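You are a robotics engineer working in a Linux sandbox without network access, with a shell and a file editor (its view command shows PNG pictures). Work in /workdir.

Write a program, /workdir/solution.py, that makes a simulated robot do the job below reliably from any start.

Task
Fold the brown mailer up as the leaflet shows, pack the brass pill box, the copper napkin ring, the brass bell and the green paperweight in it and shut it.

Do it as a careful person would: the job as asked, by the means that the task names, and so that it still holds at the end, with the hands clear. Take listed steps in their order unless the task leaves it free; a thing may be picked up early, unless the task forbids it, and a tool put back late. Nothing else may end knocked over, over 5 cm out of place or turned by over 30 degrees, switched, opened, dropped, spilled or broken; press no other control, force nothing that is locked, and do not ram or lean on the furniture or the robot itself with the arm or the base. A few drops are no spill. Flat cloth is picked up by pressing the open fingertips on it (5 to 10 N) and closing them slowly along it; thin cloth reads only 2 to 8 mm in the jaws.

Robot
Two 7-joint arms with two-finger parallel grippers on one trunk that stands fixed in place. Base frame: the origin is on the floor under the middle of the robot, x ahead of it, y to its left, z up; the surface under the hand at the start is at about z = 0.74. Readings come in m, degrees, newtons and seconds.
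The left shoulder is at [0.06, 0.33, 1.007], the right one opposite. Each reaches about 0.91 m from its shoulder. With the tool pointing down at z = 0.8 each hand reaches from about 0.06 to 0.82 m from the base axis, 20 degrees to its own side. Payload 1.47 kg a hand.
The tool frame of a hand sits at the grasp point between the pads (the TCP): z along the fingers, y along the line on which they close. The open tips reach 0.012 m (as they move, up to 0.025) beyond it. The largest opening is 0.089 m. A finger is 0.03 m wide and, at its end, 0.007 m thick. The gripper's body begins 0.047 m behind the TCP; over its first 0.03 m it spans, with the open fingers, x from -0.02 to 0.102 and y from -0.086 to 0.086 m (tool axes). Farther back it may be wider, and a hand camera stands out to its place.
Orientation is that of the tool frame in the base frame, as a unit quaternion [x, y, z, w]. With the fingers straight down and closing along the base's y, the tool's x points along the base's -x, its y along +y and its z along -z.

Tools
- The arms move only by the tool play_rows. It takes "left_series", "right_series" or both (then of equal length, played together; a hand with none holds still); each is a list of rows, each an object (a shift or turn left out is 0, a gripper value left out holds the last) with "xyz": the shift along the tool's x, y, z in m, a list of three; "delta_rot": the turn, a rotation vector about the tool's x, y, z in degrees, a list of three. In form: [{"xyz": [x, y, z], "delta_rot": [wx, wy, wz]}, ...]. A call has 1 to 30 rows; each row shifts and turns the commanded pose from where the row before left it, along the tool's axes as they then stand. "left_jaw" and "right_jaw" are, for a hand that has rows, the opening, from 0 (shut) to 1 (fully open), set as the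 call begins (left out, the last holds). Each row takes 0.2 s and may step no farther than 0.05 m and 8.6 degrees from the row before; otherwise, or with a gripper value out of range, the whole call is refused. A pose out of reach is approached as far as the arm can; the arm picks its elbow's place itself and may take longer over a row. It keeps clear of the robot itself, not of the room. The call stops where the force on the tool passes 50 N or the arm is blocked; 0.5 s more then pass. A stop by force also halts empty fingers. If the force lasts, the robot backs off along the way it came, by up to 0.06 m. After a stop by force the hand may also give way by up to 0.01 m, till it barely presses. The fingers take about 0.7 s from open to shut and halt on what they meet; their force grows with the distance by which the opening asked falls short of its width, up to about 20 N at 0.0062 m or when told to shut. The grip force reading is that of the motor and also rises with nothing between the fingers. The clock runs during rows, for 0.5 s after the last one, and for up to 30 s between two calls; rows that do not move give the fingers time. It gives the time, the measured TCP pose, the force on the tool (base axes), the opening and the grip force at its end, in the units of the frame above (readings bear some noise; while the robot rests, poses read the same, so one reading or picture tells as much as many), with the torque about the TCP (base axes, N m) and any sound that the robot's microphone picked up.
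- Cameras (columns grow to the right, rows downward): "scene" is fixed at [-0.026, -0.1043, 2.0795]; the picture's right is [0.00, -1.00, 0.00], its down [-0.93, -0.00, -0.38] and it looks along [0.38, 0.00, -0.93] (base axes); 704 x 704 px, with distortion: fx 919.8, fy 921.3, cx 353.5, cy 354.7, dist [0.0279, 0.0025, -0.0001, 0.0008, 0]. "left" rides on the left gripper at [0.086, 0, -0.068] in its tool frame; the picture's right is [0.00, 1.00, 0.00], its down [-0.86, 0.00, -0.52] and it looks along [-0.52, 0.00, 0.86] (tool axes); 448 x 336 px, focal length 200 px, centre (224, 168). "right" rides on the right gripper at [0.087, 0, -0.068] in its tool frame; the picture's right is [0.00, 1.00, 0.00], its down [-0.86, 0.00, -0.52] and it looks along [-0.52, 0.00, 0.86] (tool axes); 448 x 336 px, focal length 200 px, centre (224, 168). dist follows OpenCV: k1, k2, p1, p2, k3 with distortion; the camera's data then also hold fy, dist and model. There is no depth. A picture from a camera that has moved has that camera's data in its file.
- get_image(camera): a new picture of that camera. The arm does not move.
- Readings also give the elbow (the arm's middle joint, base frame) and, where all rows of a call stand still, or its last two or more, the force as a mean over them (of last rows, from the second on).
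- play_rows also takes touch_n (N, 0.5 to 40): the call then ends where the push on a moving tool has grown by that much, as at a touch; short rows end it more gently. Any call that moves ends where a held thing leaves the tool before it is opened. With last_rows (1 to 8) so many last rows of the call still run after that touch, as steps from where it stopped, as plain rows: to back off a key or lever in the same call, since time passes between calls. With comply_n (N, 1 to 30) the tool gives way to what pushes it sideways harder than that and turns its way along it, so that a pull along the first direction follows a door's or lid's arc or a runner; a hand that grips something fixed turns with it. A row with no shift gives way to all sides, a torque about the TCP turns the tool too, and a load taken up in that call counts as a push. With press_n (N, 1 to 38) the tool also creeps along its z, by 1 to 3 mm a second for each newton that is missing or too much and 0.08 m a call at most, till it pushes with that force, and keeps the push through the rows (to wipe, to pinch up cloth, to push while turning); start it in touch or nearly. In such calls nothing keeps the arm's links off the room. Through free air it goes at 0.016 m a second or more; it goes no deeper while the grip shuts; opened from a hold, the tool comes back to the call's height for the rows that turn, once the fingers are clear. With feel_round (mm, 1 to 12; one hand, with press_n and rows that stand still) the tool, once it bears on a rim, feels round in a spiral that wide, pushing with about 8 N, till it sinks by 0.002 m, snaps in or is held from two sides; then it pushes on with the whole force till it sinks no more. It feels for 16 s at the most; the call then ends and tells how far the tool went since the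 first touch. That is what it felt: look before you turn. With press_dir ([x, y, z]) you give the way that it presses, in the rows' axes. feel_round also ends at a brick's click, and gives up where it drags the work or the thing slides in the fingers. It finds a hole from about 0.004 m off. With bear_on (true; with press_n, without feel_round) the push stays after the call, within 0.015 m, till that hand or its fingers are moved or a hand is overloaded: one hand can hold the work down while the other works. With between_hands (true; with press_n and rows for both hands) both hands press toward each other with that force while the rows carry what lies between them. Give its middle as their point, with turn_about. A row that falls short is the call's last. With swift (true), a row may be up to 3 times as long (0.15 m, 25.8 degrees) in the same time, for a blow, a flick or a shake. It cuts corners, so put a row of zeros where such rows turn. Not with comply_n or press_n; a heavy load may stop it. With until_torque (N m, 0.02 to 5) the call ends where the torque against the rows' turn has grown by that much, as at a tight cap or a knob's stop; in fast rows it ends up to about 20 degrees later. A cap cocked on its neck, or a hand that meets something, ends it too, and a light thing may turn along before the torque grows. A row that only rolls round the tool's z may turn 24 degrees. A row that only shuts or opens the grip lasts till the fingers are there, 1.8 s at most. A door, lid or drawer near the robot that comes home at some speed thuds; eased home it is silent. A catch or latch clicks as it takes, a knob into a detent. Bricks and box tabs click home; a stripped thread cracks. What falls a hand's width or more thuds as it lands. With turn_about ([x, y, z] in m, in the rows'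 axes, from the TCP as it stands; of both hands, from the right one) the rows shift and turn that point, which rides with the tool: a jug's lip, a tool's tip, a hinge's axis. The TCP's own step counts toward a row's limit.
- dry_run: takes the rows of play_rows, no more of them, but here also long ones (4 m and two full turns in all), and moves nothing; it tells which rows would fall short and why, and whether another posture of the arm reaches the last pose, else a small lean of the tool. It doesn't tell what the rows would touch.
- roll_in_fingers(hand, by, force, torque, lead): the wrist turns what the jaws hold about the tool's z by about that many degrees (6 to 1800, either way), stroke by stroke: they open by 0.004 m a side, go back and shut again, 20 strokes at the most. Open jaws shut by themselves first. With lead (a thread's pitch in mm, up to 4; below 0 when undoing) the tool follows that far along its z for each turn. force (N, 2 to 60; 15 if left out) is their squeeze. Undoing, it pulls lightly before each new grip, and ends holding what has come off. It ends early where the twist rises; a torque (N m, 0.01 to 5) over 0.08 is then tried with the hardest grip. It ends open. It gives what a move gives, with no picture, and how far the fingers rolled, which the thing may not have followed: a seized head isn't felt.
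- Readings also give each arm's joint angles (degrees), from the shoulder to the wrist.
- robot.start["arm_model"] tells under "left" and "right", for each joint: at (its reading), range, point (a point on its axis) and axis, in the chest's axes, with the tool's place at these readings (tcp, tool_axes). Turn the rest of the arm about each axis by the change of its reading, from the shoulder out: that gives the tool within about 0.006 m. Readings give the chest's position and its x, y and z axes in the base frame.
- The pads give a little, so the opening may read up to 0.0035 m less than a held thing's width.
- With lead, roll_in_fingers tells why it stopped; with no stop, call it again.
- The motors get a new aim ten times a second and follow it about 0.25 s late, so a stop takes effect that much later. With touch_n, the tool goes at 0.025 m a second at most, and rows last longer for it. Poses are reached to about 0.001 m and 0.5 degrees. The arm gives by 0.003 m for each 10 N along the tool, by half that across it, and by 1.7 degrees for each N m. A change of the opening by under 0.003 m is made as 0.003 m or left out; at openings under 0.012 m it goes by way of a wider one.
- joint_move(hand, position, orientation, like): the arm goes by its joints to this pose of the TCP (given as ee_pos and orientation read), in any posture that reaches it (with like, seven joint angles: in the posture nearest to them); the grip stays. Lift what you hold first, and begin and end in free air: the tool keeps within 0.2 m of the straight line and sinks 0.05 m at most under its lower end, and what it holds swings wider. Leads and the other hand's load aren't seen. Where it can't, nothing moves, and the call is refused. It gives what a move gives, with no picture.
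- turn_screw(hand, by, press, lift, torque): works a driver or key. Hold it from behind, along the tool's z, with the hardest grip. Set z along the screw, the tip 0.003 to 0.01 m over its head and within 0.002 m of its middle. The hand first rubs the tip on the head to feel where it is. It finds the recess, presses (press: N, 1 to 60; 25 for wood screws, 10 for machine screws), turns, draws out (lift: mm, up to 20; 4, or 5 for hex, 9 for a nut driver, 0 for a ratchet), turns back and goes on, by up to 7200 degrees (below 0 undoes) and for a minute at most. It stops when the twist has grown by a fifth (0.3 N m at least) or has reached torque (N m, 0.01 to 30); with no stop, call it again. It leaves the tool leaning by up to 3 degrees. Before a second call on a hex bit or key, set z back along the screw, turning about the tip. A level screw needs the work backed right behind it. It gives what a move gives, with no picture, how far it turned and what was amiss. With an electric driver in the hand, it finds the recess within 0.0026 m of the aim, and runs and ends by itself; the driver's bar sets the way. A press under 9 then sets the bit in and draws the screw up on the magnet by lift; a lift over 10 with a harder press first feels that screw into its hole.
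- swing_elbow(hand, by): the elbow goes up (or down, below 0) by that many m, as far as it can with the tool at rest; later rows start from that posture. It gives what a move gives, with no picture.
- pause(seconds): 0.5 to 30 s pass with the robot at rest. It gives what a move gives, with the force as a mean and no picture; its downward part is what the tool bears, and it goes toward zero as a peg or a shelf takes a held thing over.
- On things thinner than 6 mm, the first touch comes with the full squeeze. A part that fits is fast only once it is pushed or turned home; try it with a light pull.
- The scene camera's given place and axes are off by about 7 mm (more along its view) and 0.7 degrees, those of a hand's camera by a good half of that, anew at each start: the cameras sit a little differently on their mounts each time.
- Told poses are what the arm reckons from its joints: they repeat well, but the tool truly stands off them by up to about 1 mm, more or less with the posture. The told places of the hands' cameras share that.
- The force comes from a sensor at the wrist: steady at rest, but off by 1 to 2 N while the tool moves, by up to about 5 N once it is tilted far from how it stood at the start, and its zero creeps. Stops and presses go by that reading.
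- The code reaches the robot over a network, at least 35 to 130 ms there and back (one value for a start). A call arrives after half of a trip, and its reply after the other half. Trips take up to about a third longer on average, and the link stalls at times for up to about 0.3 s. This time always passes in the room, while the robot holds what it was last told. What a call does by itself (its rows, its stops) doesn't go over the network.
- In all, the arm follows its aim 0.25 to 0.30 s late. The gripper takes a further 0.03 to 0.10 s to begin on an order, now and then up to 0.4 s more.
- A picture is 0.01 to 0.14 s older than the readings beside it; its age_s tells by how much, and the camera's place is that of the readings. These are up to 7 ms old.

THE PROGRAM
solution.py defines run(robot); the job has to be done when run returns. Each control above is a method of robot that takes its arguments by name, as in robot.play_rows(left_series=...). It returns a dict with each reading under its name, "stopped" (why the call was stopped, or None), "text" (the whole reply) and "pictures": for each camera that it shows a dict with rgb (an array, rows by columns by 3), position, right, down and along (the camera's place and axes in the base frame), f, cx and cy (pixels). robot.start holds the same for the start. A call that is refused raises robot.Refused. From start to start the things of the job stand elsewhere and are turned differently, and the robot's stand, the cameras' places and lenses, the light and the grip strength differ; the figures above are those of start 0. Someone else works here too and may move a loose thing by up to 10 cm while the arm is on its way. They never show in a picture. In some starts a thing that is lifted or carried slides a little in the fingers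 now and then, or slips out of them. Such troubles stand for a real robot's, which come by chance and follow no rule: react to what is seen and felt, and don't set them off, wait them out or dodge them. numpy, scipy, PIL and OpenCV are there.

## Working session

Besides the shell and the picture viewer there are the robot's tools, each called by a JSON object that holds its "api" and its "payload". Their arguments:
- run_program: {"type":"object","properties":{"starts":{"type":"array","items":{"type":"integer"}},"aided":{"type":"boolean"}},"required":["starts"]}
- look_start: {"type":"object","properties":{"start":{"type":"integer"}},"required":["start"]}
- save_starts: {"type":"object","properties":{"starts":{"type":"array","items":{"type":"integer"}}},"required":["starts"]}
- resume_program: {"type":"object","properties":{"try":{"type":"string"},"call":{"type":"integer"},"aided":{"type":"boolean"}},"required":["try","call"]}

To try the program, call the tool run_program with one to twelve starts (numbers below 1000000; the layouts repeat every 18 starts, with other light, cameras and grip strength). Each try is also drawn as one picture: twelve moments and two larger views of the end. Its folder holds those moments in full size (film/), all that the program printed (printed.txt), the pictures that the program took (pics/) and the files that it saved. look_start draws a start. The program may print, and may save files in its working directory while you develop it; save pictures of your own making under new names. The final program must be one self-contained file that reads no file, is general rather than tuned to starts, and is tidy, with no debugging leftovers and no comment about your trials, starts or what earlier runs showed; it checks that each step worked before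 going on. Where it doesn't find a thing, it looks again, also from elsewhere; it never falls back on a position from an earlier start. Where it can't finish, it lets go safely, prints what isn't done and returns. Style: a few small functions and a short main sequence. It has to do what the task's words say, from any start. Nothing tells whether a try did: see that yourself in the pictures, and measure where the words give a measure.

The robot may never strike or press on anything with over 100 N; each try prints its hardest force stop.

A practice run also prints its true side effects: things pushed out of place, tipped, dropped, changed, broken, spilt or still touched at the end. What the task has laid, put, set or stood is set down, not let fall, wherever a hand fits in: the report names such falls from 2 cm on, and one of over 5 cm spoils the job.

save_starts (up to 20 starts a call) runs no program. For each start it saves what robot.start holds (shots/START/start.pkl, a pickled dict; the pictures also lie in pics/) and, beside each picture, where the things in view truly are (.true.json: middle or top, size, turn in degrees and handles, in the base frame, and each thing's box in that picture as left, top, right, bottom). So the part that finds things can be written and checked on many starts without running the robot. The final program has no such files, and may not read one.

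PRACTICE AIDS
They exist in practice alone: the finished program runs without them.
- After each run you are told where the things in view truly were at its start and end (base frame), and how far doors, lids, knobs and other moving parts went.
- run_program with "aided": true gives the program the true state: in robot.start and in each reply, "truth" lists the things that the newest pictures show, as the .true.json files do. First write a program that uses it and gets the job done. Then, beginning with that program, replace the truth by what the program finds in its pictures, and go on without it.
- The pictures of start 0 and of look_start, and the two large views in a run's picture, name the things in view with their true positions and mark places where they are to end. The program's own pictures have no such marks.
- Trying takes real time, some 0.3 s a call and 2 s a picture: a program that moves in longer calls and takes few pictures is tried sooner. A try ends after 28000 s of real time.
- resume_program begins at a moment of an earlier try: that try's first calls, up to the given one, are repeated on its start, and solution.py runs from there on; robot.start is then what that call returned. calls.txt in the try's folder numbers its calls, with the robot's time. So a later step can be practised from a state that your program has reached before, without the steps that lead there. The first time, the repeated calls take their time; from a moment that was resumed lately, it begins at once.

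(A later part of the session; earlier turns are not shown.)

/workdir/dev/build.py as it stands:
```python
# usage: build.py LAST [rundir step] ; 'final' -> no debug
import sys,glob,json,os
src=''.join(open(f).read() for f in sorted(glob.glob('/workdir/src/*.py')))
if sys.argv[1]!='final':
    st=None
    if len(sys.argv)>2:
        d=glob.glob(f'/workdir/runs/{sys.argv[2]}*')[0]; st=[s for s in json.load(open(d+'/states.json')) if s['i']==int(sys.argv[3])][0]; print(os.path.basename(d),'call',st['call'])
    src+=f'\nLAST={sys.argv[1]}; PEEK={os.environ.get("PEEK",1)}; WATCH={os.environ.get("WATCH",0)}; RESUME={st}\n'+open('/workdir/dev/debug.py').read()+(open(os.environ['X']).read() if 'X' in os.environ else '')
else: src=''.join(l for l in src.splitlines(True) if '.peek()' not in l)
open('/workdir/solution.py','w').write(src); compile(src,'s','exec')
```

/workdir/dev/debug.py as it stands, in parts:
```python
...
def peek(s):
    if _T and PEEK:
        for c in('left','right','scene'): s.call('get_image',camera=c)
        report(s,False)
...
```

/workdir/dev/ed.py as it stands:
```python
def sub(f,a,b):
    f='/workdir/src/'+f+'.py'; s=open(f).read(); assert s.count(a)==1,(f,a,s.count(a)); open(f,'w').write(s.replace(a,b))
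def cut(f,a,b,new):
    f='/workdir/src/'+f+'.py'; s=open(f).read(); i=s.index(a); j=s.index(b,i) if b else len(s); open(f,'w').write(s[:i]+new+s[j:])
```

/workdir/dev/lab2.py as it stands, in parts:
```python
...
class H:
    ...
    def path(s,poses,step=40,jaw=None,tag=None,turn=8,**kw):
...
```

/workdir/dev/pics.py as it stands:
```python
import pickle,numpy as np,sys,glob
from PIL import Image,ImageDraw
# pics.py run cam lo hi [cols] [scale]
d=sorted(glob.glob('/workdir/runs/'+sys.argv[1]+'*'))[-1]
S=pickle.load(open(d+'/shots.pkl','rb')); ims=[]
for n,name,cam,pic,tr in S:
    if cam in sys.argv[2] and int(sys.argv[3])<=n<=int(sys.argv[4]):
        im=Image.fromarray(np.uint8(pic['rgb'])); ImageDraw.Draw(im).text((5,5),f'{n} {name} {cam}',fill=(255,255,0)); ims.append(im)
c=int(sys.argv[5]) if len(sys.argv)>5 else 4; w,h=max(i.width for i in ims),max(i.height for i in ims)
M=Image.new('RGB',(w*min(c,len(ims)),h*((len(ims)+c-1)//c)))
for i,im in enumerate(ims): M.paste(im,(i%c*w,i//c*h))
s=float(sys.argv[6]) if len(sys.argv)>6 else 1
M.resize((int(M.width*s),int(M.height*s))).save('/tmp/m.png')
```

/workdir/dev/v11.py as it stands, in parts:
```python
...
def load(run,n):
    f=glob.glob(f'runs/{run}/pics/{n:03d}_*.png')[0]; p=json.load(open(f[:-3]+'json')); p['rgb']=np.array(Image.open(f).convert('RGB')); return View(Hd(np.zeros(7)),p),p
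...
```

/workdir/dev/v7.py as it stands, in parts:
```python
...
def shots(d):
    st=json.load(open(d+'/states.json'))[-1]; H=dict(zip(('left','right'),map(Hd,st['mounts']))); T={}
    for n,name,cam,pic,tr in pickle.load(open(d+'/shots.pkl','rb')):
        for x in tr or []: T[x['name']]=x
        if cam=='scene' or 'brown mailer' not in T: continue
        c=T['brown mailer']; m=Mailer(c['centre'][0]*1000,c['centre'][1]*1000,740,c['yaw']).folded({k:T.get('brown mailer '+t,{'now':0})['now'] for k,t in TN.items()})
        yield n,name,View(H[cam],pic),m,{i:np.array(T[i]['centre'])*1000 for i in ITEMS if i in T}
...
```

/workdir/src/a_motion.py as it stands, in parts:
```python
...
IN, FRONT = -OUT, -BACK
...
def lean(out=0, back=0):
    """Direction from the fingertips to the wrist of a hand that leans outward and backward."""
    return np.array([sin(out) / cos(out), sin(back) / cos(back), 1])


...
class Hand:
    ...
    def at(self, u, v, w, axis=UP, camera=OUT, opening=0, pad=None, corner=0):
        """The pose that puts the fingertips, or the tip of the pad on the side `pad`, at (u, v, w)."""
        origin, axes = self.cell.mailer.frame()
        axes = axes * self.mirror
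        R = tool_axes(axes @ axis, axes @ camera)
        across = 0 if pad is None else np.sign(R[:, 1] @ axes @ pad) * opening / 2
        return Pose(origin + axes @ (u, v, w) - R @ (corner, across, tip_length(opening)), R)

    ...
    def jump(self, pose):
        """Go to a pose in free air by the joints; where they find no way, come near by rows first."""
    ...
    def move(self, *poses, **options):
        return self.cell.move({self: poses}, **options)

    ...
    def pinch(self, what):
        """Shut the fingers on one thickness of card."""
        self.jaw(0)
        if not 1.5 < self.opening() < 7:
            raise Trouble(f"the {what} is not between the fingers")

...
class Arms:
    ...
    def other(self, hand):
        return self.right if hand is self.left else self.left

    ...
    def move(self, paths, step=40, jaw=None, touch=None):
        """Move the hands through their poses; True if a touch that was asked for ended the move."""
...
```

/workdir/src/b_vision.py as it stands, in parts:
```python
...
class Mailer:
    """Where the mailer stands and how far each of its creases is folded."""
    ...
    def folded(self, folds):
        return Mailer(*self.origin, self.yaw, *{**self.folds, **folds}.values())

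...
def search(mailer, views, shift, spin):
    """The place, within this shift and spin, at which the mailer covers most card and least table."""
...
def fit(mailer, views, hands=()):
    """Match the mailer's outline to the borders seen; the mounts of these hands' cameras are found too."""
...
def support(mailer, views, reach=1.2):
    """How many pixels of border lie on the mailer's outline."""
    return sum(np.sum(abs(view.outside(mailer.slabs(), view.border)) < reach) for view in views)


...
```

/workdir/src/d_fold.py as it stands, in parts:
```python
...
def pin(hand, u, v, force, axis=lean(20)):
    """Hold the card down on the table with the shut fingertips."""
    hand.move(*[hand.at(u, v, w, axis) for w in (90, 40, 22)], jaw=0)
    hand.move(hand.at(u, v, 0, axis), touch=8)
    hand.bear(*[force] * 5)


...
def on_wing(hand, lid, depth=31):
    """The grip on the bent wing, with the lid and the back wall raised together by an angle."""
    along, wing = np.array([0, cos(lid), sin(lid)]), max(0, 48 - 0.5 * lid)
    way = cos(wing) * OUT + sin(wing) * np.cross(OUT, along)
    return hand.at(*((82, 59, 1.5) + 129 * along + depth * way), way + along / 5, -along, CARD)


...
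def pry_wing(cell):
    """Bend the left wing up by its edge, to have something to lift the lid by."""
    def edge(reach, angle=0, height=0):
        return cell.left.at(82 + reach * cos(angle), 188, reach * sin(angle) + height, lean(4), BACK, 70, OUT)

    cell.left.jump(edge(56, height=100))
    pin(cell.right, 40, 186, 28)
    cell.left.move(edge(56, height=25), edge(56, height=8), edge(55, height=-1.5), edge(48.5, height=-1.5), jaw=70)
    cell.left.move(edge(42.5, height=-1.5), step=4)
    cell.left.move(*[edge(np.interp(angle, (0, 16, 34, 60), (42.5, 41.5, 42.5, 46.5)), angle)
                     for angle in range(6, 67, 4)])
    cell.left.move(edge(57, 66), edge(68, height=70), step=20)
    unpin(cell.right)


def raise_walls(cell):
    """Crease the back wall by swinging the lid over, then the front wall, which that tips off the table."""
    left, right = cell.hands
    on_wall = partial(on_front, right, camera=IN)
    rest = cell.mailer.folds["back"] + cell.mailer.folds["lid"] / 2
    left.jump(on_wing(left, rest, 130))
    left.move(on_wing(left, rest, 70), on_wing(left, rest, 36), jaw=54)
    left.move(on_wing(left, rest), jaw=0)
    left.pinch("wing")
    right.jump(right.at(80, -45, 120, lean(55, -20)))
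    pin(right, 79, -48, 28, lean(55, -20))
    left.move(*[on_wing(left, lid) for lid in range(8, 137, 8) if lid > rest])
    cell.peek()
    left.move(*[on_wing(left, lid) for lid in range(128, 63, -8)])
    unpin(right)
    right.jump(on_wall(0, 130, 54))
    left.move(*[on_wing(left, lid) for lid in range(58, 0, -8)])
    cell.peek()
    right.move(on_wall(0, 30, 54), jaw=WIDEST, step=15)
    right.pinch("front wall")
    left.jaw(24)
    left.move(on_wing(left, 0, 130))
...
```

```bash
cd /workdir && for d in runs/097_start{38,42,47,49} runs/094_start{18,19,20,21,22,28,33,34,35} runs/088*; do echo $(grep " pry_wing  L" $d/log.txt | head -3 | sed 's/J\[.*//;s/.*pry_wing  L//') $(grep " pin " $d/log.txt | head -7 | tail -1 | sed 's/ F.*//;s/.*R//'); done; python3 dev/pics.py 097_start48 left,right 98 99 2
```

```text
[97.6 188.4 3.4] F[1.8 -0.4 2.8] op70.8/2 [95.7 188.9 2.9] F[6.3 -2.3 3.6] op71.6/4 [69.3 189. 46.8] F[3.9 -1.2 3.8] op71.2/3 [39.9 186.8 7.5]
[96.3 188.6 2.8] F[1.7 -0.6 3.3] op70.3/2 [94.8 188.7 2.7] F[6.1 -1. 4.5] op71.6/4 [69. 188.7 46.5] F[3.8 0.2 2.8] op70.8/2 [39.6 187.5 7.7]
[97.7 188.1 2.9] F[1.9 -0.1 3.1] op70.3/2 [96.1 188.6 3. ] F[6.3 -1.6 3.3] op71.2/4 [69. 188.4 47. ] F[3.5 -1.6 3.6] op70.8/3 [39.9 187.4 7.7]
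[97.8 188.1 3.1] F[1.4 0.5 3.3] op70.6/2 [95.5 188.2 3.2] F[5.5 -0.7 4.5] op71.4/4 [69.4 188. 46.5] F[3.8 -0.7 3.7] op71.0/3 [39.5 186.8 7.9]
[97.3 187.6 2.7] F[2.1 -0.7 3.5] op70.7/1 [96.1 188. 2.6] F[7.1 -2.8 5.3] op72.1/5 [69.7 187.9 46.4] F[4.5 -2.2 3.6] op71.1/3 [39.4 187. 7.1]
[97.4 187.8 2.6] F[2.2 0.1 2.6] op70.4/2 [95.2 188.3 2.7] F[6.9 -0.3 2. ] op71.2/4 [69. 187.9 46.1] F[3.9 -0.5 2.3] op70.8/3 [39.7 186.7 7.4]
[98. 189. 3.5] F[3. -0.2 4.7] op70.7/3 [95.3 188.9 3.4] F[6.2 -1.4 5.3] op71.6/4 [70.1 188.8 46.4] F[4.2 -0.4 3.6] op70.7/3 [39.9 187. 7.6]
[97.1 188.3 3. ] F[1.7 -0.7 3.8] op70.3/2 [94.4 188.1 2.7] F[5.7 -1. 4. ] op71.2/4 [69. 188.2 46.1] F[3.4 0.2 2.7] op70.8/2 [40. 187.4 7.9]
[96.4 189.4 2.6] F[2. -0.2 3.3] op71.3/2 [95.4 189.5 2.5] F[8.1 -0.6 3. ] op72.7/5 [67.3 189.3 47.2] F[3.9 -0.3 3.3] op71.6/3 [39.8 187.1 7.8]
[97.2 188.6 2.9] F[1.8 -0.7 2.6] op70.4/2 [95.3 188.8 2.8] F[5.6 -0.8 3.3] op71.3/4 [69.1 188.7 46.5] F[3.2 -0.6 2.6] op70.8/2 [39.1 187.2 7.6]
[96.6 188.2 3. ] F[1.3 0.3 2.8] op70.4/1 [95.8 188.3 2.7] F[6.6 -0.8 3.7] op71.2/5 [69.3 188.4 46.4] F[3.8 -0.4 3.4] op70.8/2 [40.1 187.2 7.5]
[97.3 188. 2.5] F[1.3 0.2 2.9] op70.4/2 [94.8 188.1 2.3] F[5.8 -1.1 3.5] op71.5/5 [68.7 188.3 46.4] F[3.3 -1.1 2.8] op70.8/4 [40.1 187.2 8.2]
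[96.8 188.4 2.6] F[1.7 0.1 2.6] op70.6/2 [95.9 188.6 2.5] F[8.1 -0.6 3.3] op71.8/5 [67.7 188.5 47.2] F[3.7 -0.2 3.5] op71.0/3 [39.5 186.7 9. ]
[96.4 187.4 1.6] F[1.2 0.5 1.8] op70.0/2 [95.7 187.6 1.3] F[7.3 -0.9 2. ] op71.3/4 [68.3 187.8 46. ] F[3.5 0.5 2.2] op70.4/2 [39.5 187.4 7.4]
[97.2 188.4 3.2] F[1.8 -0. 3.2] op70.5/2 [96.3 188.4 3.1] F[7.2 -0.5 3.4] op71.6/4 [69.4 188.2 46.9] F[3.6 0. 3.5] op70.9/2 [39.9 186.9 7.9]
[97.8 188.3 2.8] F[2.3 0.1 4.4] op70.7/2 [94.5 188.6 2.7] F[5.6 -1.2 5. ] op71.5/4 [69.2 188.5 45.8] F[4.4 -2. 4.2] op71.2/3 [39.4 187.3 7.8]
[97.3 188.4 2.8] F[1.6 -0.6 3. ] op70.4/1 [96.1 188.7 2.6] F[6.7 -1.9 2.8] op71.5/4 [69.2 188.5 46.7] F[3.8 -0.3 3.1] op70.8/2 [39.8 187.3 7.3]
[97.8 188.9 3. ] F[3. -0.4 4.7] op70.9/3 [95.3 189.3 2.8] F[6.4 -1.7 4.7] op71.6/4 [69.1 189.2 46.4] F[4.3 -0.4 3.7] op71.3/3 [40. 187.1 7.3]
[97.4 188.1 3. ] F[2.2 -1.4 3.2] op70.8/2 [96.7 188.1 2.8] F[7.2 -2. 3.4] op71.5/4 [70.2 188.5 46.4] F[4.2 -0.8 2.7] op71.3/3 [40. 187.5 7.9]
[97.7 189.1 3.7] F[2.4 -0.8 4.6] op70.7/2 [95.9 188.8 3.1] F[7.1 -2.3 4.8] op71.4/5 [69.8 189. 47.2] F[4.2 -1.5 3.9] op71.1/3 [40.2 186.8 7.9]
```

View /tmp/m.png

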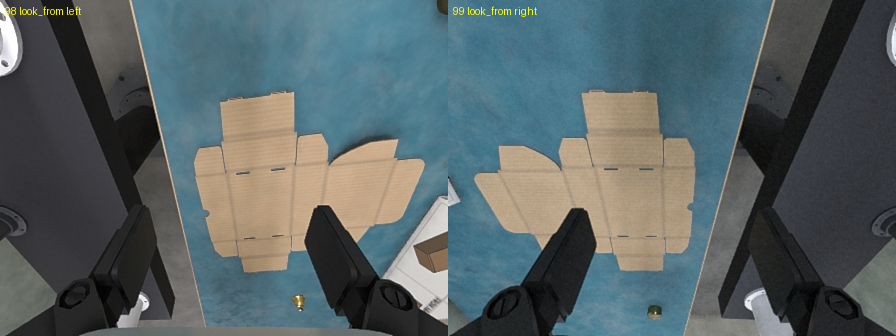

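```bash
cd /workdir && cat > dev/v15.py <<'E'
import sys; sys.path.insert(0,'dev')
from v7 import *
for d in sorted(glob.glob('runs/097_*')+glob.glob('runs/094_start2*')):
    st=json.load(open(d+'/states.json'))
    s=[x for x in st if x['i']==3][0]
    tr=[(n,x['now']) for n,_,_,_,t in pickle.load(open(d+'/shots.pkl','rb')) for x in t or [] if x['name']=='brown mailer left lid wing' and n>s['call']][:2]
    V=[]
    for n,name,v,m,T in shots(d):
        if name=='look_from' and n>s['call']: V.append(v)
        if len(V)==2: break
    views=V; m0=Mailer(*s['mailer'])
    out=[]
    for a in (28,15,8,0):
        g=m0.folded({'left wing':a}); f=fit(fit(search(g,views[-2:],40,18),views).folded(g.folds),views)
        out.append('%d->%.0f q%d/%d'%(a,f.folds['left wing'],support(f,views),support(f,views,12)))
    print(d,tr,out)
E
python3 dev/v15.py
```

```text
runs/094_start20 [(142, 20.9), (143, 20.9)] ['28->26 q1678/1897', '15->26 q1678/1897', '8->26 q1678/1897', '0->0 q1591/1897']
runs/094_start21 [(167, 19.7), (168, 19.7)] ['28->27 q1707/1821', '15->27 q1706/1821', '8->27 q1706/1821', '0->0 q1604/1821']
runs/094_start22 [(176, 20.4), (177, 20.4)] ['28->29 q1573/1714', '15->29 q1573/1714', '8->29 q1573/1714', '0->0 q1493/1714']
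runs/094_start28 [(152, 20.0), (153, 20.0)] ['28->27 q1590/1739', '15->27 q1590/1739', '8->27 q1590/1739', '0->0 q1500/1739']
runs/097_start38 [(134, 19.6), (135, 19.6)] ['28->29 q1621/1874', '15->29 q1621/1874', '8->29 q1621/1874', '0->0 q1573/1874']
runs/097_start42 [(159, 20.5), (160, 20.5)] ['28->28 q1516/1727', '15->28 q1516/1727', '8->28 q1516/1727', '0->0 q1470/1727']
runs/097_start47 [(126, 20.5), (127, 20.5)] ['28->29 q1561/1677', '15->29 q1561/1677', '8->29 q1561/1677', '0->0 q1470/1677']
runs/097_start48 [(126, 21.6), (130, 21.6)] ['28->21 q1519/1623', '15->21 q1520/1623', '8->20 q1519/1623', '0->0 q1414/1623']
runs/097_start49 [(152, 19.7), (153, 19.7)] ['28->27 q1646/1767', '15->27 q1646/1767', '8->27 q1646/1767', '0->0 q1559/1767']
```

```bash
cd /workdir && PYTHONPATH=dev python3 - <<'E'
from ed import *
sub('d_fold','(42.5, 41.5, 42.5, 46.5)','(42.5, 41.5, 42, 44.5)')
sub('d_fold','range(6, 67, 4)','range(6, 71, 4)')
sub('d_fold','on_wing(left, rest, 36)','on_wing(left, rest, 32)')
sub('d_fold','''    left.move(on_wing(left, rest), jaw=0)
''','''    left.move(on_wing(left, rest, 30), jaw=0)
''')
sub('z_main','wing=28','wing=32')
E
python3 dev/build.py 4 097_start48 4; dev/L 097_start42 4 | sed 's/J\[[^]]*\]//g' | grep -v " pin \|let_go\|raise_walls" | sed -n 1,32p | cut -c1-190
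```

```text
097_start48 call 99
== 4 raise the front and back walls call 129 t 169.8
  144 unpin  R [80.9 -47.2 106.2] F[0.2 0.4 -0.6] op0.0/18    
  SEE [499.9 -13.1 740. ] -90.1 err [ 0.1 -0.1] -0.1 tilt 0 q1305/1363 fw=65/ bw=46/ l=7/ llw=22/20
== 5 fold the left ears in call 160 t 227.0
  161 fold_ears jm L [198.4 -104.3 119.2] F[-0.6 0.2 0.4] op88.8/0    
  169 fold_ears  L [165.1 -104.3 40.1] F[-0.5 0.2 0.6] op0.0/18  | R [30.1 0.9 6.3] F[0.5 -1.6 18.7] op0.0/18    
  170 fold_ears  L [46.5 -44.7 20.8] F[-0.2 1.2 0.6] op0.0/18  | R [30.1 0.9 6.3] F[0.4 -1.5 18.2] op0.0/17    
  171 fold_ears  L [164.7 -0.4 40.3] F[-0.6 0.1 0.4] op0.0/18  | R [30. 0.9 6.3] F[0.5 -1.4 18.2] op0.0/18    
  172 fold_ears  L [164.3 105. 40.3] F[-0.3 0.5 0.3] op0.0/18  | R [30. 0.9 6.3] F[1.1 -2. 19.3] op0.0/18    
  173 fold_ears  L [45.6 44.6 21.7] F[-0.4 -0.6 0.9] op0.0/18  | R [30.1 0.9 6.3] F[0.9 -1.6 18.7] op0.0/18    
  174 fold_ears  L [164. -0.1 40.7] F[-0.4 0.1 0.6] op0.0/18  | R [30.1 0.9 6.3] F[0.8 -1.7 18.8] op0.0/18    
  175 fold_ears  L [188.6 -40.1 119.7] F[-0.4 0.3 0.6] op0.0/18  | R [30.1 1. 6.3] F[0.9 -1.5 18.3] op0.0/18    
  176 unpin  R [29.9 0.3 95.8] F[-0.3 -0. -0.5] op0.0/18    
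  SEE [500.1 -12.9 740. ] -90.3 err [-0.1 -0.9] -0.3 tilt 0 q1256/1379 fw=57/57 bw=43/43 l=8/8 lfe=93/88 lbe=90/87 llw=21/20
== 6 fold the right ears in call 181 t 262.1
  182 fold_ears jm R [198.2 -105.1 118.7] F[-0.2 0.4 -0.3] op88.3/0    
  190 fold_ears  L [29.4 1.7 6.4] F[0.1 -0.9 18.1] op0.0/18  | R [165. -105.6 40. ] F[-0.1 0.6 -0.5] op0.0/19    
  191 fold_ears  L [29.5 1.7 6.4] F[0.6 -1.1 18.2] op0.0/18  | R [46.9 -45.8 21.1] F[0.8 1.6 0.5] op0.0/20    
  192 fold_ears  L [29.5 1.7 6.4] F[0.7 -1. 18.4] op0.0/18  | R [164.4 -0.4 40.6] F[-0.2 0.3 -0.6] op0.0/19    
  193 fold_ears  L [29.4 1.7 6.4] F[0.4 -0.9 18.8] op0.0/18  | R [163.8 104.5 41.2] F[-0. 0.1 -0.3] op0.0/19    
  MOVED brown mailer [502. -13. 741.] -> [493.   7. 741.] tilt 0 t 281.3 284.7
  194 fold_ears  R [110.5 34.3 42.7] F[-0.4 0.3 -0.5] op0.0/0  stopped in row 14 (right hand): the force on the tool passed its limit at 5  
  TROUBLE stopped in row 14 (right hand): the force on the tool passed its limit at 50 N (the readings are from after the stop); the commanded pose is now the measured one
  SEE [492.2  24.6 740. ] -96.3 err [-0.6  0.1] -0.3 tilt 0 q1312/1448 fw=54/53 bw=39/ l=9/ lfe=90/87 lbe=90/87 llw=21/20 rfe=50/88 rbe=29/
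  228 fold_ears jm R [198.2 -104.4 118.9] F[-0.5 0.5 -0.1] op88.8/0    
  236 fold_ears  L [29.5 0.7 6.6] F[0.1 -2. 19.7] op0.0/18  | R [164.7 -105. 40.1] F[0.1 0.3 -0.4] op0.0/20    
  237 fold_ears  L [29.6 0.8 6.6] F[0.1 -1.9 19.3] op0.0/18  | R [46.7 -45.2 20.2] F[0.1 0.5 0.6] op0.0/20    
  238 fold_ears  L [29.6 0.8 6.6] F[0.8 -2.2 20. ] op0.0/18  | R [164.1 -0.5 40.6] F[-0.4 0.6 -0.3] op0.0/19    
  239 fold_ears  L [29.6 0.8 6.6] F[0.2 -1.7 19.9] op0.0/18  | R [164.9 105. 40.3] F[-0.1 0.6 -0.5] op0.0/20    
  240 fold_ears  L [29.6 0.8 6.6] F[-0.1 -1.5 19.3] op0.0/17  | R [46.2 44.3 21.1] F[0.3 -0.1 -0.3] op0.0/19    
  241 fold_ears  L [29.6 0.8 6.6] F[0.6 -2.1 19.9] op0.0/18  | R [163.7 -0.8 40.6] F[-0.4 0.7 -0.3] op0.0/20    
  242 fold_ears  L [29.6 0.8 6.6] F[0.2 -1.8 19.5] op0.0/18  | R [188.6 -40.3 120.5] F[0.1 0.3 -0.6] op0.0/20    
```

{"api": "resume_program", "payload": {"try": "097_start48", "call": 99, "aided": true}}

```text
start 48: the program ran to its end; ended at 364 s after 165 calls; force stops 0; side effects: none; picture: runs/098_start48/film.png
truly, at the start (base frame, m): brown mailer middle [0.393, 0.042, 0.741], turned -88.0 degrees; brass pill box middle [0.379, 0.42, 0.751], turned -175.0 degrees; brown mailer inside top [0.397, 0.042, 0.743], turned -88.0 degrees; copper napkin ring middle [0.649, 0.324, 0.753], turned 129.0 degrees; brass bell middle [0.555, -0.237, 0.756], turned 83.0 degrees; green paperweight middle [0.606, -0.178, 0.749], turned -178.0 degrees; brown mailer left inner wall middle [0.385, 0.229, 0.741], turned to 0.0 degrees (shut 90.0, open 0.0); brown mailer left wall top middle [0.386, 0.197, 0.741], turned to 0.0 degrees (shut 90.0, open 0.0); brown mailer left outer wall middle [0.388, 0.165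, 0.741], turned to -0.0 degrees (shut 90.0, open 0.0); brown mailer left back ear middle [0.475, 0.162, 0.741], turned to 0.0 degrees (shut 90.0, open 0.0); brown mailer left front ear middle [0.301, 0.155, 0.741], turned to -0.0 degrees (shut 90.0, open 0.0); brown mailer right outer wall middle [0.398, -0.08, 0.741], turned to -0.0 degrees (shut 90.0, open 0.0); brown mailer right wall top middle [0.399, -0.113, 0.741], turned to 0.0 degrees (shut 90.0, open 0.0); brown mailer right inner wall middle [0.4, -0.144, 0.741], turned to 0.0 degrees (shut 90.0, open 0.0); brown mailer right front ear middle [0.311, -0.077, 0.741], turned to -0.0 degrees (shut 90.0, open 0.0); brown mailer left lid wing middle [0.564, 0.153, 0.741], turned to 0.0 degrees (shut 90.0, open 0.0)
truly, at the end (base frame, m): brown mailer middle [0.499, -0.016, 0.741], turned -90.0 degrees; brass pill box middle [0.379, 0.42, 0.751], turned -175.0 degrees; brown mailer inside top [0.503, -0.016, 0.743], turned -90.0 degrees; copper napkin ring middle [0.649, 0.324, 0.753], turned 129.0 degrees; brass bell middle [0.557, -0.353, 0.756], turned 69.0 degrees; green paperweight middle [0.658, -0.352, 0.749], turned 168.0 degrees; brown mailer right front ear middle [0.428, -0.132, 0.766], turned to 0.2 degrees (shut 90.0, open 0.0); brown mailer left front ear middle [0.428, 0.1, 0.766], turned to 0.3 degrees (shut 90.0, open 0.0); brown mailer right inner wall middle [0.499, -0.203, 0.742], turned to 0.4 degrees (shut 90.0, open 0.0); brown mailer left inner wall middle [0.5, 0.17, 0.742], turned to 0.0 degrees (shut 90.0, open 0.0); brown mailer right wall top middle [0.499, -0.171, 0.742], turned to -0.1 degrees (shut 90.0, open 0.0); brown mailer left wall top middle [0.5, 0.138, 0.742], turned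 to 0.1 degrees (shut 90.0, open 0.0); brown mailer right outer wall middle [0.499, -0.139, 0.742], turned to 0.2 degrees (shut 90.0, open 0.0); brown mailer right lid wing middle [0.635, -0.12, 0.829], turned to 0.1 degrees (shut 90.0, open 0.0); brown mailer left outer wall middle [0.5, 0.106, 0.742], turned to 0.3 degrees (shut 90.0, open 0.0); brown mailer left lid wing middle [0.629, 0.086, 0.833], turned to 20.0 degrees (shut 90.0, open 0.0)
truly, parts that move: brown mailer left inner wall turns from 90 (shut) to 0 (open) degrees: 0 at the start, 0 to 0 on the way, 0 at the end; brown mailer left wall top turns from 90 (shut) to 0 (open) degrees: 0 at the start, 0 to 0.1 on the way, 0.1 at the end; brown mailer left outer wall turns from 90 (shut) to 0 (open) degrees: -0 at the start, -0.1 to 1.2 on the way, 0.3 at the end; brown mailer left back ear turns from 90 (shut) to 0 (open) degrees: 0 at the start, 0 to 0 on the way, 0 at the end; brown mailer left front ear turns from 90 (shut) to 0 (open) degrees: -0 at the start, -0 to 1 on the way, 0.3 at the end; brown mailer right outer wall turns from 90 (shut) to 0 (open) degrees: -0 at the start, -4.6 to 1.7 on the way, 0.2 at the end; brown mailer right wall top turns from 90 (shut) to 0 (open) degrees: 0 at the start, -0.5 to 1.1 on the way, -0.1 at the end; brown mailer right inner wall turns from 90 (shut) to 0 (open) degrees: 0 at the start, 0 to 0.4 on the way, 0.4 at the end
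raise_walls: the wing is not between the fingers
raise_walls: the wing is not between the fingers
raise_walls: the wing is not between the fingers
ok up to 4 t 363.3
```

```bash
cd /workdir && dev/LL 4 | sed 's/J\[[^]]*\]//g' | grep -v " pin " | cut -c1-150
```

```text
/workdir/runs/098_start48
== 4 raise the front and back walls call 99 t 132.0
  100 raise_walls jm L [177. 190.7 106.2] F[1.2 -0. 0.1] op88.3/0    
  101 raise_walls  L [105.1 188.5 27.1] F[1.5 0.2 0. ] op53.6/0    
  102 raise_walls  L [101.9 188. 23.8] F[1.3 -0.1 0.3] op0.0/20    
  103 raise_walls  L [102. 188. 23.9] F[1.1 -0.1 0.4] op0.0/19    
  TROUBLE the wing is not between the fingers
  PEEK [436.    6.9 740. ] -85.3 err [-14.7   3.2] 2.7 tilt 0 llw=22
  107 let_go  L [103.9 188.8 24.8] F[1.3 0.1 0.3] op0.0/19    
  108 let_go  L [103.2 188.6 24.6] F[0.9 0.3 0.4] op13.9/0    
  109 let_go  L [148.5 202.1 75.8] F[1.1 0.1 0.4] op13.9/0    
  110 let_go  L [149.8 201.5 182.3] F[1.5 0.2 0.4] op13.9/0    
  111 let_go  R [184.2 -75.6 224.3] F[0. 0.1 -0.1] op88.8/0    
  112 let_go  R [184.1 -75.6 224.2] F[0.2 0.4 0. ] op88.8/0    
  113 let_go  R [184.7 -75.9 294.4] F[-0.3 -0.1 -0.2] op88.8/0    
  114 let_go  R [184.8 -75.9 294. ] F[-0.2 0.2 -0.1] op88.8/0    
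  SEE [434.1  -7.5 740. ] -87.9 err [-0.5  0.1] 0.1 tilt 0 q1572/1659 llw=22/
  140 raise_walls jm L [177.3 191. 106.7] F[1.2 0.3 0.3] op88.8/0    
  141 raise_walls  L [105.3 189.2 27.7] F[1.5 0.4 0.6] op53.6/0    
  142 raise_walls  L [102.1 187.8 23.9] F[1.3 -0.2 0.4] op0.0/19    
  143 raise_walls  L [102.1 187.9 23.9] F[1.4 -0. 0.3] op0.0/19    
  TROUBLE the wing is not between the fingers
  PEEK [434.1  -7.5 740. ] -87.9 err [-13.4   2.6] 3.1 tilt 0 llw=22
  147 let_go  L [103.5 188.6 25.1] F[1.4 -0.2 0.1] op0.0/19    
  148 let_go  L [103. 188.4 24.6] F[1.3 -0.3 0.1] op13.9/0    
  149 let_go  L [149.3 202.1 75.8] F[1.2 -0.1 0.2] op13.9/0    
  150 let_go  L [149.3 202. 182.3] F[1. -0.3 0. ] op13.9/0    
  151 let_go  R [223.1 7.8 273.9] F[-0.1 0.1 0.1] op88.8/0    
  152 let_go  R [223.1 7.9 274.3] F[-0.3 0.5 0.2] op88.8/0    
  153 let_go  R [222.8 7.6 343.8] F[-0.2 0.5 -0.1] op88.8/0    
  154 let_go  R [222.9 7.6 343.8] F[-0.5 0.5 -0.2] op88.8/0    
  SEE [431.4 -21.  740. ] -90.9 err [ 0.  -0.6] 0.1 tilt 0 q1592/1670 llw=22/
  180 square_up  L [106.1 14.7 2.4] F[1.1 -2.2 5.6] op0.0/19  | R [105.3 16. 2.8] F[0.8 -0.6 5.7] op0.0/18    
  181 square_up  L [125.7 30.1 2.4] F[-1.1 -1.5 4.1] op0.0/18  | R [84.6 35.8 2.6] F[1.9 -0.9 5.6] op0.0/18    
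  182 square_up  L [127.4 29.8 100.2] F[-0.6 -0.4 0.7] op0.0/19  | R [85. 35.5 99. ] F[-0.1 0.1 -0.1] op0.0/19    
  SEE [445.1  -4.1 740. ] -90.9 err [-0.9 -1. ] 0.1 tilt 0 q1607/1702 llw=22/
  188 raise_walls jm L [177.5 191. 106.7] F[1.1 0.7 -0.1] op88.8/0    
  189 raise_walls  L [104.6 188.7 27.5] F[1.1 0.2 0.5] op53.6/0    
  190 raise_walls  L [102.5 188.2 23.9] F[0.8 -0. 0.4] op0.0/19    
  191 raise_walls  L [102.5 188.2 23.9] F[1. -0. 0.5] op0.0/19    
  TROUBLE the wing is not between the fingers
  PEEK [445.1  -4.1 740. ] -90.9 err [-13.    1.8] 3.1 tilt 0 llw=22
  195 let_go  L [103.7 188.8 24.8] F[1. -0.2 0.2] op0.0/19    
  196 let_go  L [103.1 188.6 24.5] F[0.9 -0.3 0.2] op13.9/0    
  197 let_go  L [148.5 201.9 75.8] F[1.1 -0.3 -0.1] op13.9/0    
  198 let_go  L [149.8 201.6 182.3] F[1.4 0.3 0.4] op13.9/0    
  199 let_go  R [208. -70.6 224.5] F[-0.1 0.6 -0.3] op88.8/0    
  200 let_go  R [208. -70.7 224.2] F[-0.3 0.6 -0.3] op88.8/0    
  201 let_go  R [208.3 -70.8 294.2] F[-0. 0.5 -0.1] op88.8/0    
  202 let_go  R [208.3 -70.6 294. ] F[-0.3 0.7 -0.1] op88.8/0    
  SEE [442.4 -16.2 740. ] -94.1 err [-0.7 -0.6] -0.1 tilt 0 q1582/1688 llw=22/
  228 raise_walls jm L [177.2 190.6 106.8] F[1.2 -0.2 0.1] op88.8/0    
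  229 raise_walls  L [106.2 189.2 27.9] F[1.8 -0.1 0.6] op54.0/0    
  230 raise_walls  L [101.6 188.3 24.6] F[-0.1 -0.8 2.1] op4.3/21    
  231 raise_walls  L [101.9 188.3 24.5] F[-0.1 -0.7 2.5] op4.3/22    
  232 raise_walls jm R [90.1 -47.5 127.1] F[0.7 -0. 0.5] op88.8/0    
  240 raise_walls  L [107.3 -36.9 93.4] F[-7. -0.8 6.3] op4.3/22  | R [78.6 -47.8 16.5] F[0.8 -3. 28.9] op0.0/17    
  PEEK [442.4 -16.2 740. ] -94.1 err [-16.5   9.3] -5.1 tilt 1 llw=15 row=-5
  244 raise_walls  L [111.5 108.1 120.9] F[0. -0.9 0. ] op3.2/21  | R [78.5 -47.6 15.6] F[-0.5 -1.7 26.8] op0.0/17    
  245 unpin  R [80.8 -48.1 105.5] F[1. 0.5 -0.3] op0.0/17    
  246 raise_walls jm R [34.9 -87.2 202.7] F[0.4 0.6 -1.7] op0.0/17    
  247 raise_walls  L [103.6 187.7 29.1] F[1.9 -0.5 1.9] op3.6/21    
  PEEK [442.4 -16.2 740. ] -94.1 err [-15.  -24.7] -0.1 tilt 52 bw=42 l=11 llw=37
  251 raise_walls  R [34.8 -34.3 131.3] F[0.2 0.5 -1.4] op88.3/0    
  252 raise_walls  R [35.2 -27.9 121.1] F[0.3 1.1 -1.5] op2.9/21    
  253 raise_walls  L [102.7 187.5 28.4] F[1.3 -0.6 -0.1] op24.0/0    
  254 raise_walls  L [167.7 188. 97.3] F[1.2 -0.5 -0.2] op24.0/0    
  255 raise_walls  R [35. -59.6 31.4] F[-0.6 0.6 0.8] op2.9/21    
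  256 raise_walls  R [34.5 -64.2 31.3] F[-0.1 1.1 -0.2] op2.9/22    
  257 raise_walls  R [35.4 -64.3 31. ] F[-0.3 0.7 -0.2] op2.9/21    
  258 raise_walls  R [35.6 -64.4 31.5] F[0. 0.7 -0.5] op40.0/0    
  259 raise_walls  R [35.1 -81.8 129.7] F[-0.1 0.7 -0.9] op40.0/0    
  SEE [498.9 -15.9 740. ] -89.9 err [-0.1 -0.1] 0.1 tilt 0 q1270/1341 fw=64/ bw=43/ l=12/ llw=20/20
```

```bash
cd /workdir && PYTHONPATH=dev python3 - <<'E'
from ed import *
cut('d_fold','''    left.move(on_wing(left, rest, 70)''','''    left.move(*[on_wing(left, lid) for lid in range(8''','''    right.jump(right.at(80, -45, 120, lean(55, -20)))
    pin(right, 79, -48, 28, lean(55, -20))
    left.move(on_wing(left, rest, 70), on_wing(left, rest), jaw=54)
    left.pinch("wing")
''')
E
python3 dev/build.py 4 097_start48 4
```

```text
097_start48 call 99
```

{"api": "resume_program", "payload": {"try": "097_start48", "call": 99, "aided": true}}

```text
start 48: the program ran to its end; ended at 191 s after 36 calls; force stops 0; side effects: none; picture: runs/099_start48/film.png
truly, at the start (base frame, m): brown mailer middle [0.393, 0.042, 0.741], turned -88.0 degrees; brass pill box middle [0.379, 0.42, 0.751], turned -175.0 degrees; brown mailer inside top [0.397, 0.042, 0.743], turned -88.0 degrees; copper napkin ring middle [0.649, 0.324, 0.753], turned 129.0 degrees; brass bell middle [0.555, -0.237, 0.756], turned 83.0 degrees; green paperweight middle [0.606, -0.178, 0.749], turned -178.0 degrees; brown mailer left inner wall middle [0.385, 0.229, 0.741], turned to 0.0 degrees (shut 90.0, open 0.0); brown mailer left wall top middle [0.386, 0.197, 0.741], turned to 0.0 degrees (shut 90.0, open 0.0); brown mailer left outer wall middle [0.388, 0.165, 0.741], turned to -0.0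 degrees (shut 90.0, open 0.0); brown mailer left back ear middle [0.475, 0.162, 0.741], turned to 0.0 degrees (shut 90.0, open 0.0); brown mailer left front ear middle [0.301, 0.155, 0.741], turned to -0.0 degrees (shut 90.0, open 0.0); brown mailer right outer wall middle [0.398, -0.08, 0.741], turned to -0.0 degrees (shut 90.0, open 0.0); brown mailer right wall top middle [0.399, -0.113, 0.741], turned to 0.0 degrees (shut 90.0, open 0.0); brown mailer right inner wall middle [0.4, -0.144, 0.741], turned to 0.0 degrees (shut 90.0, open 0.0); brown mailer right front ear middle [0.311, -0.077, 0.741], turned to -0.0 degrees (shut 90.0, open 0.0); brown mailer left lid wing middle [0.564, 0.153, 0.741], turned to 0.0 degrees (shut 90.0, open 0.0)
truly, at the end (base frame, m): brown mailer middle [0.501, -0.002, 0.741], turned -90.0 degrees; brass pill box middle [0.379, 0.42, 0.751], turned -175.0 degrees; brown mailer inside top [0.505, -0.002, 0.743], turned -90.0 degrees; copper napkin ring middle [0.649, 0.324, 0.753], turned 129.0 degrees; brass bell middle [0.557, -0.353, 0.756], turned 69.0 degrees; green paperweight middle [0.658, -0.352, 0.749], turned 168.0 degrees; brown mailer right front ear middle [0.431, -0.118, 0.767], turned to 0.0 degrees (shut 90.0, open 0.0); brown mailer left front ear middle [0.43, 0.114, 0.767], turned to -0.0 degrees (shut 90.0, open 0.0); brown mailer left inner wall middle [0.501, 0.185, 0.742], turned to 0.0 degrees (shut 90.0, open 0.0); brown mailer right inner wall middle [0.502, -0.189, 0.742], turned to 0.2 degrees (shut 90.0, open 0.0); brown mailer right wall top middle [0.502, -0.157, 0.742], turned to 0.1 degrees (shut 90.0, open 0.0); brown mailer left wall top middle [0.501, 0.153, 0.742], turned to 0.1 degrees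 (shut 90.0, open 0.0); brown mailer left lid wing middle [0.623, 0.1, 0.84], turned to 21.4 degrees (shut 90.0, open 0.0); brown mailer right outer wall middle [0.501, -0.124, 0.742], turned to 0.2 degrees (shut 90.0, open 0.0); brown mailer left outer wall middle [0.501, 0.121, 0.742], turned to 0.0 degrees (shut 90.0, open 0.0); brown mailer right lid wing middle [0.63, -0.105, 0.835], turned to -0.3 degrees (shut 90.0, open 0.0)
truly, parts that move: brown mailer left inner wall turns from 90 (shut) to 0 (open) degrees: 0 at the start, 0 to 0 on the way, 0 at the end; brown mailer left wall top turns from 90 (shut) to 0 (open) degrees: 0 at the start, 0 to 0.1 on the way, 0.1 at the end; brown mailer left outer wall turns from 90 (shut) to 0 (open) degrees: -0 at the start, -0 to 0.1 on the way, 0 at the end; brown mailer left back ear turns from 90 (shut) to 0 (open) degrees: 0 at the start, 0 to 0 on the way, 0 at the end; brown mailer left front ear turns from 90 (shut) to 0 (open) degrees: -0 at the start, -0 to -0 on the way, -0 at the end; brown mailer right outer wall turns from 90 (shut) to 0 (open) degrees: -0 at the start, -0 to 1.1 on the way, 0.2 at the end; brown mailer right wall top turns from 90 (shut) to 0 (open) degrees: 0 at the start, -0.4 to 0.1 on the way, 0.1 at the end; brown mailer right inner wall turns from 90 (shut) to 0 (open) degrees: 0 at the start, 0 to 0.2 on the way, 0.2 at the end
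ok up to 4 t 190.8
```

```bash
cd /workdir && dev/LL 4 | sed 's/J\[[^]]*\]//g' | grep -v " pin \|let_go" | cut -c1-150 | head -24
```

```text
/workdir/runs/099_start48
== 4 raise the front and back walls call 99 t 132.0
  100 raise_walls jm L [176.7 190.7 107.2] F[0.9 0.5 0.3] op88.3/0    
  101 raise_walls jm R [89.7 -47.9 126.4] F[0.8 0. 0.3] op88.8/0    
  109 raise_walls  L [104.2 188.7 27.4] F[1. 0.2 0.1] op53.6/0  | R [78. -47.3 15.4] F[-0.5 -1.3 25.8] op0.0/18    
  110 raise_walls  L [100.9 187.1 24.9] F[-1. -1.1 0.7] op3.2/21  | R [78. -47.3 15.4] F[-0.2 -1.7 25.8] op0.0/18    
  111 raise_walls  L [113.3 -33.7 93.7] F[2.8 -0.3 5.5] op3.2/21  | R [78. -47.3 15.4] F[0.4 -1.7 25.5] op0.0/18    
  PEEK [436.    6.9 740. ] -85.3 err [0.4 4. ] -1.3 tilt 0 rlw=-8
  115 raise_walls  L [111.2 107.9 120.9] F[0.9 -0.1 0. ] op2.9/21  | R [78. -47.3 15.5] F[0.2 -1.6 26.1] op0.0/18    
  116 unpin  R [80.2 -47.1 104.9] F[0.6 0.1 0.3] op0.0/18    
  117 raise_walls jm R [34.3 -87.1 202.8] F[0.6 0.2 -1.1] op0.0/18    
  118 raise_walls  L [102.2 187.7 28.1] F[1.5 0.2 0.2] op2.9/21    
  PEEK [436.    6.9 740. ] -85.3 err [ -1. -25.] 0.7 tilt 53 bw=52 l=3 llw=46
  122 raise_walls  R [34.7 -35.5 131. ] F[0.3 0.5 -0.8] op88.8/0    
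  123 raise_walls  R [35.1 -28.3 120.6] F[0.6 0.9 -1.2] op3.2/21    
  124 raise_walls  L [102.2 187.7 28. ] F[1.9 0.2 0.1] op24.0/0    
  125 raise_walls  L [168. 188. 97.5] F[1.7 0.3 0.4] op24.0/0    
  126 raise_walls  R [35. -59.4 31.8] F[0.1 0.9 1.3] op2.9/21    
  127 raise_walls  R [35.2 -63.7 31.3] F[-0.1 0.8 -0.3] op2.9/22    
  128 raise_walls  R [35.1 -64.3 31.1] F[0.1 0.3 0. ] op2.9/21    
  129 raise_walls  R [35.3 -64.5 31.7] F[0.2 0.2 -0.3] op40.0/0    
  130 raise_walls  R [35.7 -82.1 130.2] F[0. 0.3 -0.2] op40.0/0    
  SEE [500.5  -2.1 740. ] -89.7 err [ 0.1 -0.5] 0.3 tilt 0 q1321/1494 fw=66/ bw=53/ llw=21/21
```

```bash
cd /workdir && cat > dev/x3.py <<'E'

def fold_ears(hand):
    finger = partial(hand.at, axis=lean(42), camera=FRONT)
    hand.jump(finger(190, -105, 110))
    pin(hand.cell.other(hand), 30, 0, 20, lean(15))
    sweep = [(128, 105, 10), (125, 55, 14), (112, 30, 26), (95, 25, 30),(82,26,30),
             (70, 27, 30), (58, 30, 30), (54, 39, 26), (47, 45, 20)]
    end=-1
    hand.move(finger(165, 105 * end, 40), jaw=0)
    hand.move(*[finger(u, v * end, w) for u, v, w in sweep], step=15)
    hand.move(finger(100, 10 * end, 35), finger(165, 0, 40), step=20)
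    hand.move(finger(165, 105, 40), jaw=0)
    for p in sweep[:7]:
        hand.move(finger(*p),step=15); hand.cell.peek()
def attempt(c,step,arg,folds): step(arg)
E
X=dev/x3.py python3 dev/build.py 6 097_start42 6
```

```text
097_start42 call 181
```

{"api": "resume_program", "payload": {"try": "097_start42", "call": 181, "aided": true}}

```text
start 42: the program ran to its end; ended at 291 s after 40 calls; force stops 0; side effects: order box is still touched; order box right back ear is still touched; picture: runs/100_start42/film.png
truly, at the start (base frame, m): brown mailer middle [0.47, -0.044, 0.741], turned -79.0 degrees; brass pill box middle [0.466, 0.224, 0.751], turned -125.0 degrees; brown mailer inside top [0.474, -0.043, 0.743], turned -79.0 degrees; copper napkin ring middle [0.555, 0.22, 0.753], turned -91.0 degrees; brass bell middle [0.437, -0.351, 0.756], turned 24.0 degrees; green paperweight middle [0.639, -0.302, 0.749], turned 136.0 degrees; brown mailer left wall top middle [0.44, 0.108, 0.741], turned to 0.0 degrees (shut 90.0, open 0.0); brown mailer left inner wall middle [0.433, 0.139, 0.741], turned to 0.0 degrees (shut 90.0, open 0.0); brown mailer left outer wall middle [0.446, 0.076, 0.741], turned to -0.0 degrees (shut 90.0, open 0.0); brown mailer left back ear middle [0.532, 0.087, 0.741], turned to 0.0 degrees (shut 90.0, open 0.0); brown mailer right front ear middle [0.408, -0.175, 0.741], turned to -0.0 degrees (shut 90.0, open 0.0); brown mailer right outer wall middle [0.494, -0.164, 0.741], turned to -0.0 degrees (shut 90.0, open 0.0); brown mailer right wall top middle [0.501, -0.196, 0.741], turned to 0.0 degrees (shut 90.0, open 0.0); brown mailer left front ear middle [0.362, 0.053, 0.741], turned to -0.0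 degrees (shut 90.0, open 0.0); brown mailer right inner wall middle [0.507, -0.227, 0.741], turned to 0.0 degrees (shut 90.0, open 0.0); brown mailer left lid wing middle [0.622, 0.092, 0.741], turned to 0.0 degrees (shut 90.0, open 0.0)
truly, at the end (base frame, m): brown mailer middle [0.501, -0.012, 0.741], turned -90.0 degrees; brass pill box middle [0.465, 0.35, 0.751], turned -108.0 degrees; brown mailer inside top [0.505, -0.012, 0.743], turned -90.0 degrees; copper napkin ring middle [0.566, 0.35, 0.753], turned -76.0 degrees; green paperweight middle [0.641, -0.351, 0.749], turned 132.0 degrees; brown mailer right back ear middle [0.566, -0.083, 0.773], turned to 138.7 degrees (shut 90.0, open 0.0); brown mailer right outer wall middle [0.5, -0.135, 0.742], turned to 0.2 degrees (shut 90.0, open 0.0); brown mailer left front ear middle [0.447, 0.079, 0.779], turned to 87.5 degrees (shut 90.0, open 0.0); brown mailer left back ear middle [0.561, 0.079, 0.78], turned to 87.0 degrees (shut 90.0, open 0.0); brown mailer front wall middle [0.425, -0.012, 0.765], turned to 53.3 degrees (shut 90.0, open 0.0); brown mailer right front ear middle [0.446, -0.103, 0.779], turned to 87.8 degrees (shut 90.0, open 0.0); brown mailer back wall middle [0.58, -0.013, 0.763], turned to 46.1 degrees (shut 90.0, open 0.0); brown mailer left outer wall middle [0.502, 0.11, 0.742], turned to 0.2 degrees (shut 90.0, open 0.0); brown mailer right wall top middle [0.5, -0.167, 0.742], turned to -0.1 degrees (shut 90.0, open 0.0); brown mailer right lid wing middle [0.634, -0.116, 0.831], turned to 0.1 degrees (shut 90.0, open 0.0); brown mailer left wall top middle [0.502, 0.143, 0.742], turned to 0.1 degrees (shut 90.0, open 0.0)
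truly, parts that move: brown mailer left wall top turns from 90 (shut) to 0 (open) degrees: 0 at the start, 0 to 0.1 on the way, 0.1 at the end; brown mailer left inner wall turns from 90 (shut) to 0 (open) degrees: 0 at the start, 0 to 0 on the way, 0 at the end; brown mailer left outer wall turns from 90 (shut) to 0 (open) degrees: -0 at the start, -0 to 0.9 on the way, 0.2 at the end; brown mailer left back ear turns from 90 (shut) to 0 (open) degrees: 0 at the start, 0 to 164.7 on the way, 87 at the end; brown mailer right front ear turns from 90 (shut) to 0 (open) degrees: -0 at the start, -0 to 172 on the way, 87.8 at the end; brown mailer right outer wall turns from 90 (shut) to 0 (open) degrees: -0 at the start, -3.5 to 2.3 on the way, 0.2 at the end; brown mailer right wall top turns from 90 (shut) to 0 (open) degrees: 0 at the start, -0.1 to 0.9 on the way, -0.1 at the end; brown mailer left front ear turns from 90 (shut) to 0 (open) degrees: -0 at the start, -0 to 172 on the way, 87.5 at the end
ok up to 6 t 290.9
```

```bash
cd /workdir && dev/LL 6 | sed 's/J\[[^]]*\]//g' | grep -v " pin \|let_go" | cut -c1-150 | tail -16; python3 dev/pics.py 100 left,right 198 217 4 0.7
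```

```text
  192 fold_ears  L [29.8 0.5 6.4] F[0.9 -1.2 18.7] op0.0/18  | R [164.8 -0.2 41.1] F[-0.1 0.4 -0.6] op0.0/19    
  193 fold_ears  L [29.8 0.5 6.4] F[0.5 -1.1 18.4] op0.0/18  | R [164.7 105.7 40.5] F[0.1 0.5 -0.3] op0.0/19    
  194 fold_ears  L [30.5 0.3 6.4] F[1.6 -2.1 18.7] op0.0/18  | R [127.7 105.3 11. ] F[-0.2 0.6 -0.1] op0.0/20    
  PEEK [500.1 -12.9 740. ] -90.3 err [ 0.9 -0.9] -0.3 tilt 0 fw=53 bw=45 lfe=88 lbe=87 rbe=2
  198 fold_ears  L [30.5 0.3 6.4] F[1.8 -2. 18.7] op0.0/18  | R [124.4 55.5 14.8] F[0.6 1.2 -0.7] op0.0/20    
  PEEK [500.1 -12.9 740. ] -90.3 err [ 0.9 -0.9] -0.3 tilt 0 fw=53 bw=55 lfe=88 lbe=87 rfe=88 rbe=43
  202 fold_ears  L [30.5 0.3 6.4] F[1.7 -2. 19.4] op0.0/18  | R [111.6 29.7 25.9] F[1. 1.1 -0.5] op0.0/20    
  PEEK [500.1 -12.9 740. ] -90.3 err [ 0.9 -0.9] -0.3 tilt 0 fw=53 bw=54 lfe=88 lbe=87 rfe=88 rbe=72
  206 fold_ears  L [30.5 0.3 6.4] F[1.7 -1.9 19.1] op0.0/18  | R [94. 24.5 30.5] F[0.8 0.3 0. ] op0.0/20    
  PEEK [500.1 -12.9 740. ] -90.3 err [ 0.9 -0.9] -0.3 tilt 0 fw=53 bw=53 lfe=88 lbe=87 rfe=88 rbe=91
  210 fold_ears  L [30.5 0.3 6.4] F[1.7 -2.2 19.1] op0.0/18  | R [81.6 26.7 31.1] F[1. 0.4 -0.1] op0.0/19    
  PEEK [500.1 -12.9 740. ] -90.3 err [ 0.9 -0.9] -0.3 tilt 0 fw=53 bw=50 lfe=88 lbe=87 rfe=88 rbe=110
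  214 fold_ears  L [30.5 0.3 6.4] F[1.8 -2.3 19.1] op0.0/18  | R [69.8 27. 30.7] F[0.5 0. 0. ] op0.0/20    
  PEEK [500.1 -12.9 740. ] -90.3 err [ 0.9 -0.9] -0.3 tilt 0 fw=53 bw=47 lfe=88 lbe=87 rfe=88 rbe=125
  218 fold_ears  L [30.5 0.3 6.4] F[1.7 -2.3 19.1] op0.0/18  | R [57.6 30.5 30.8] F[0.2 -0.2 0.1] op0.0/19    
  PEEK [500.1 -12.9 740. ] -90.3 err [ 0.9 -0.9] -0.3 tilt 0 fw=53 bw=46 lfe=88 lbe=87 rfe=88 rbe=139
```

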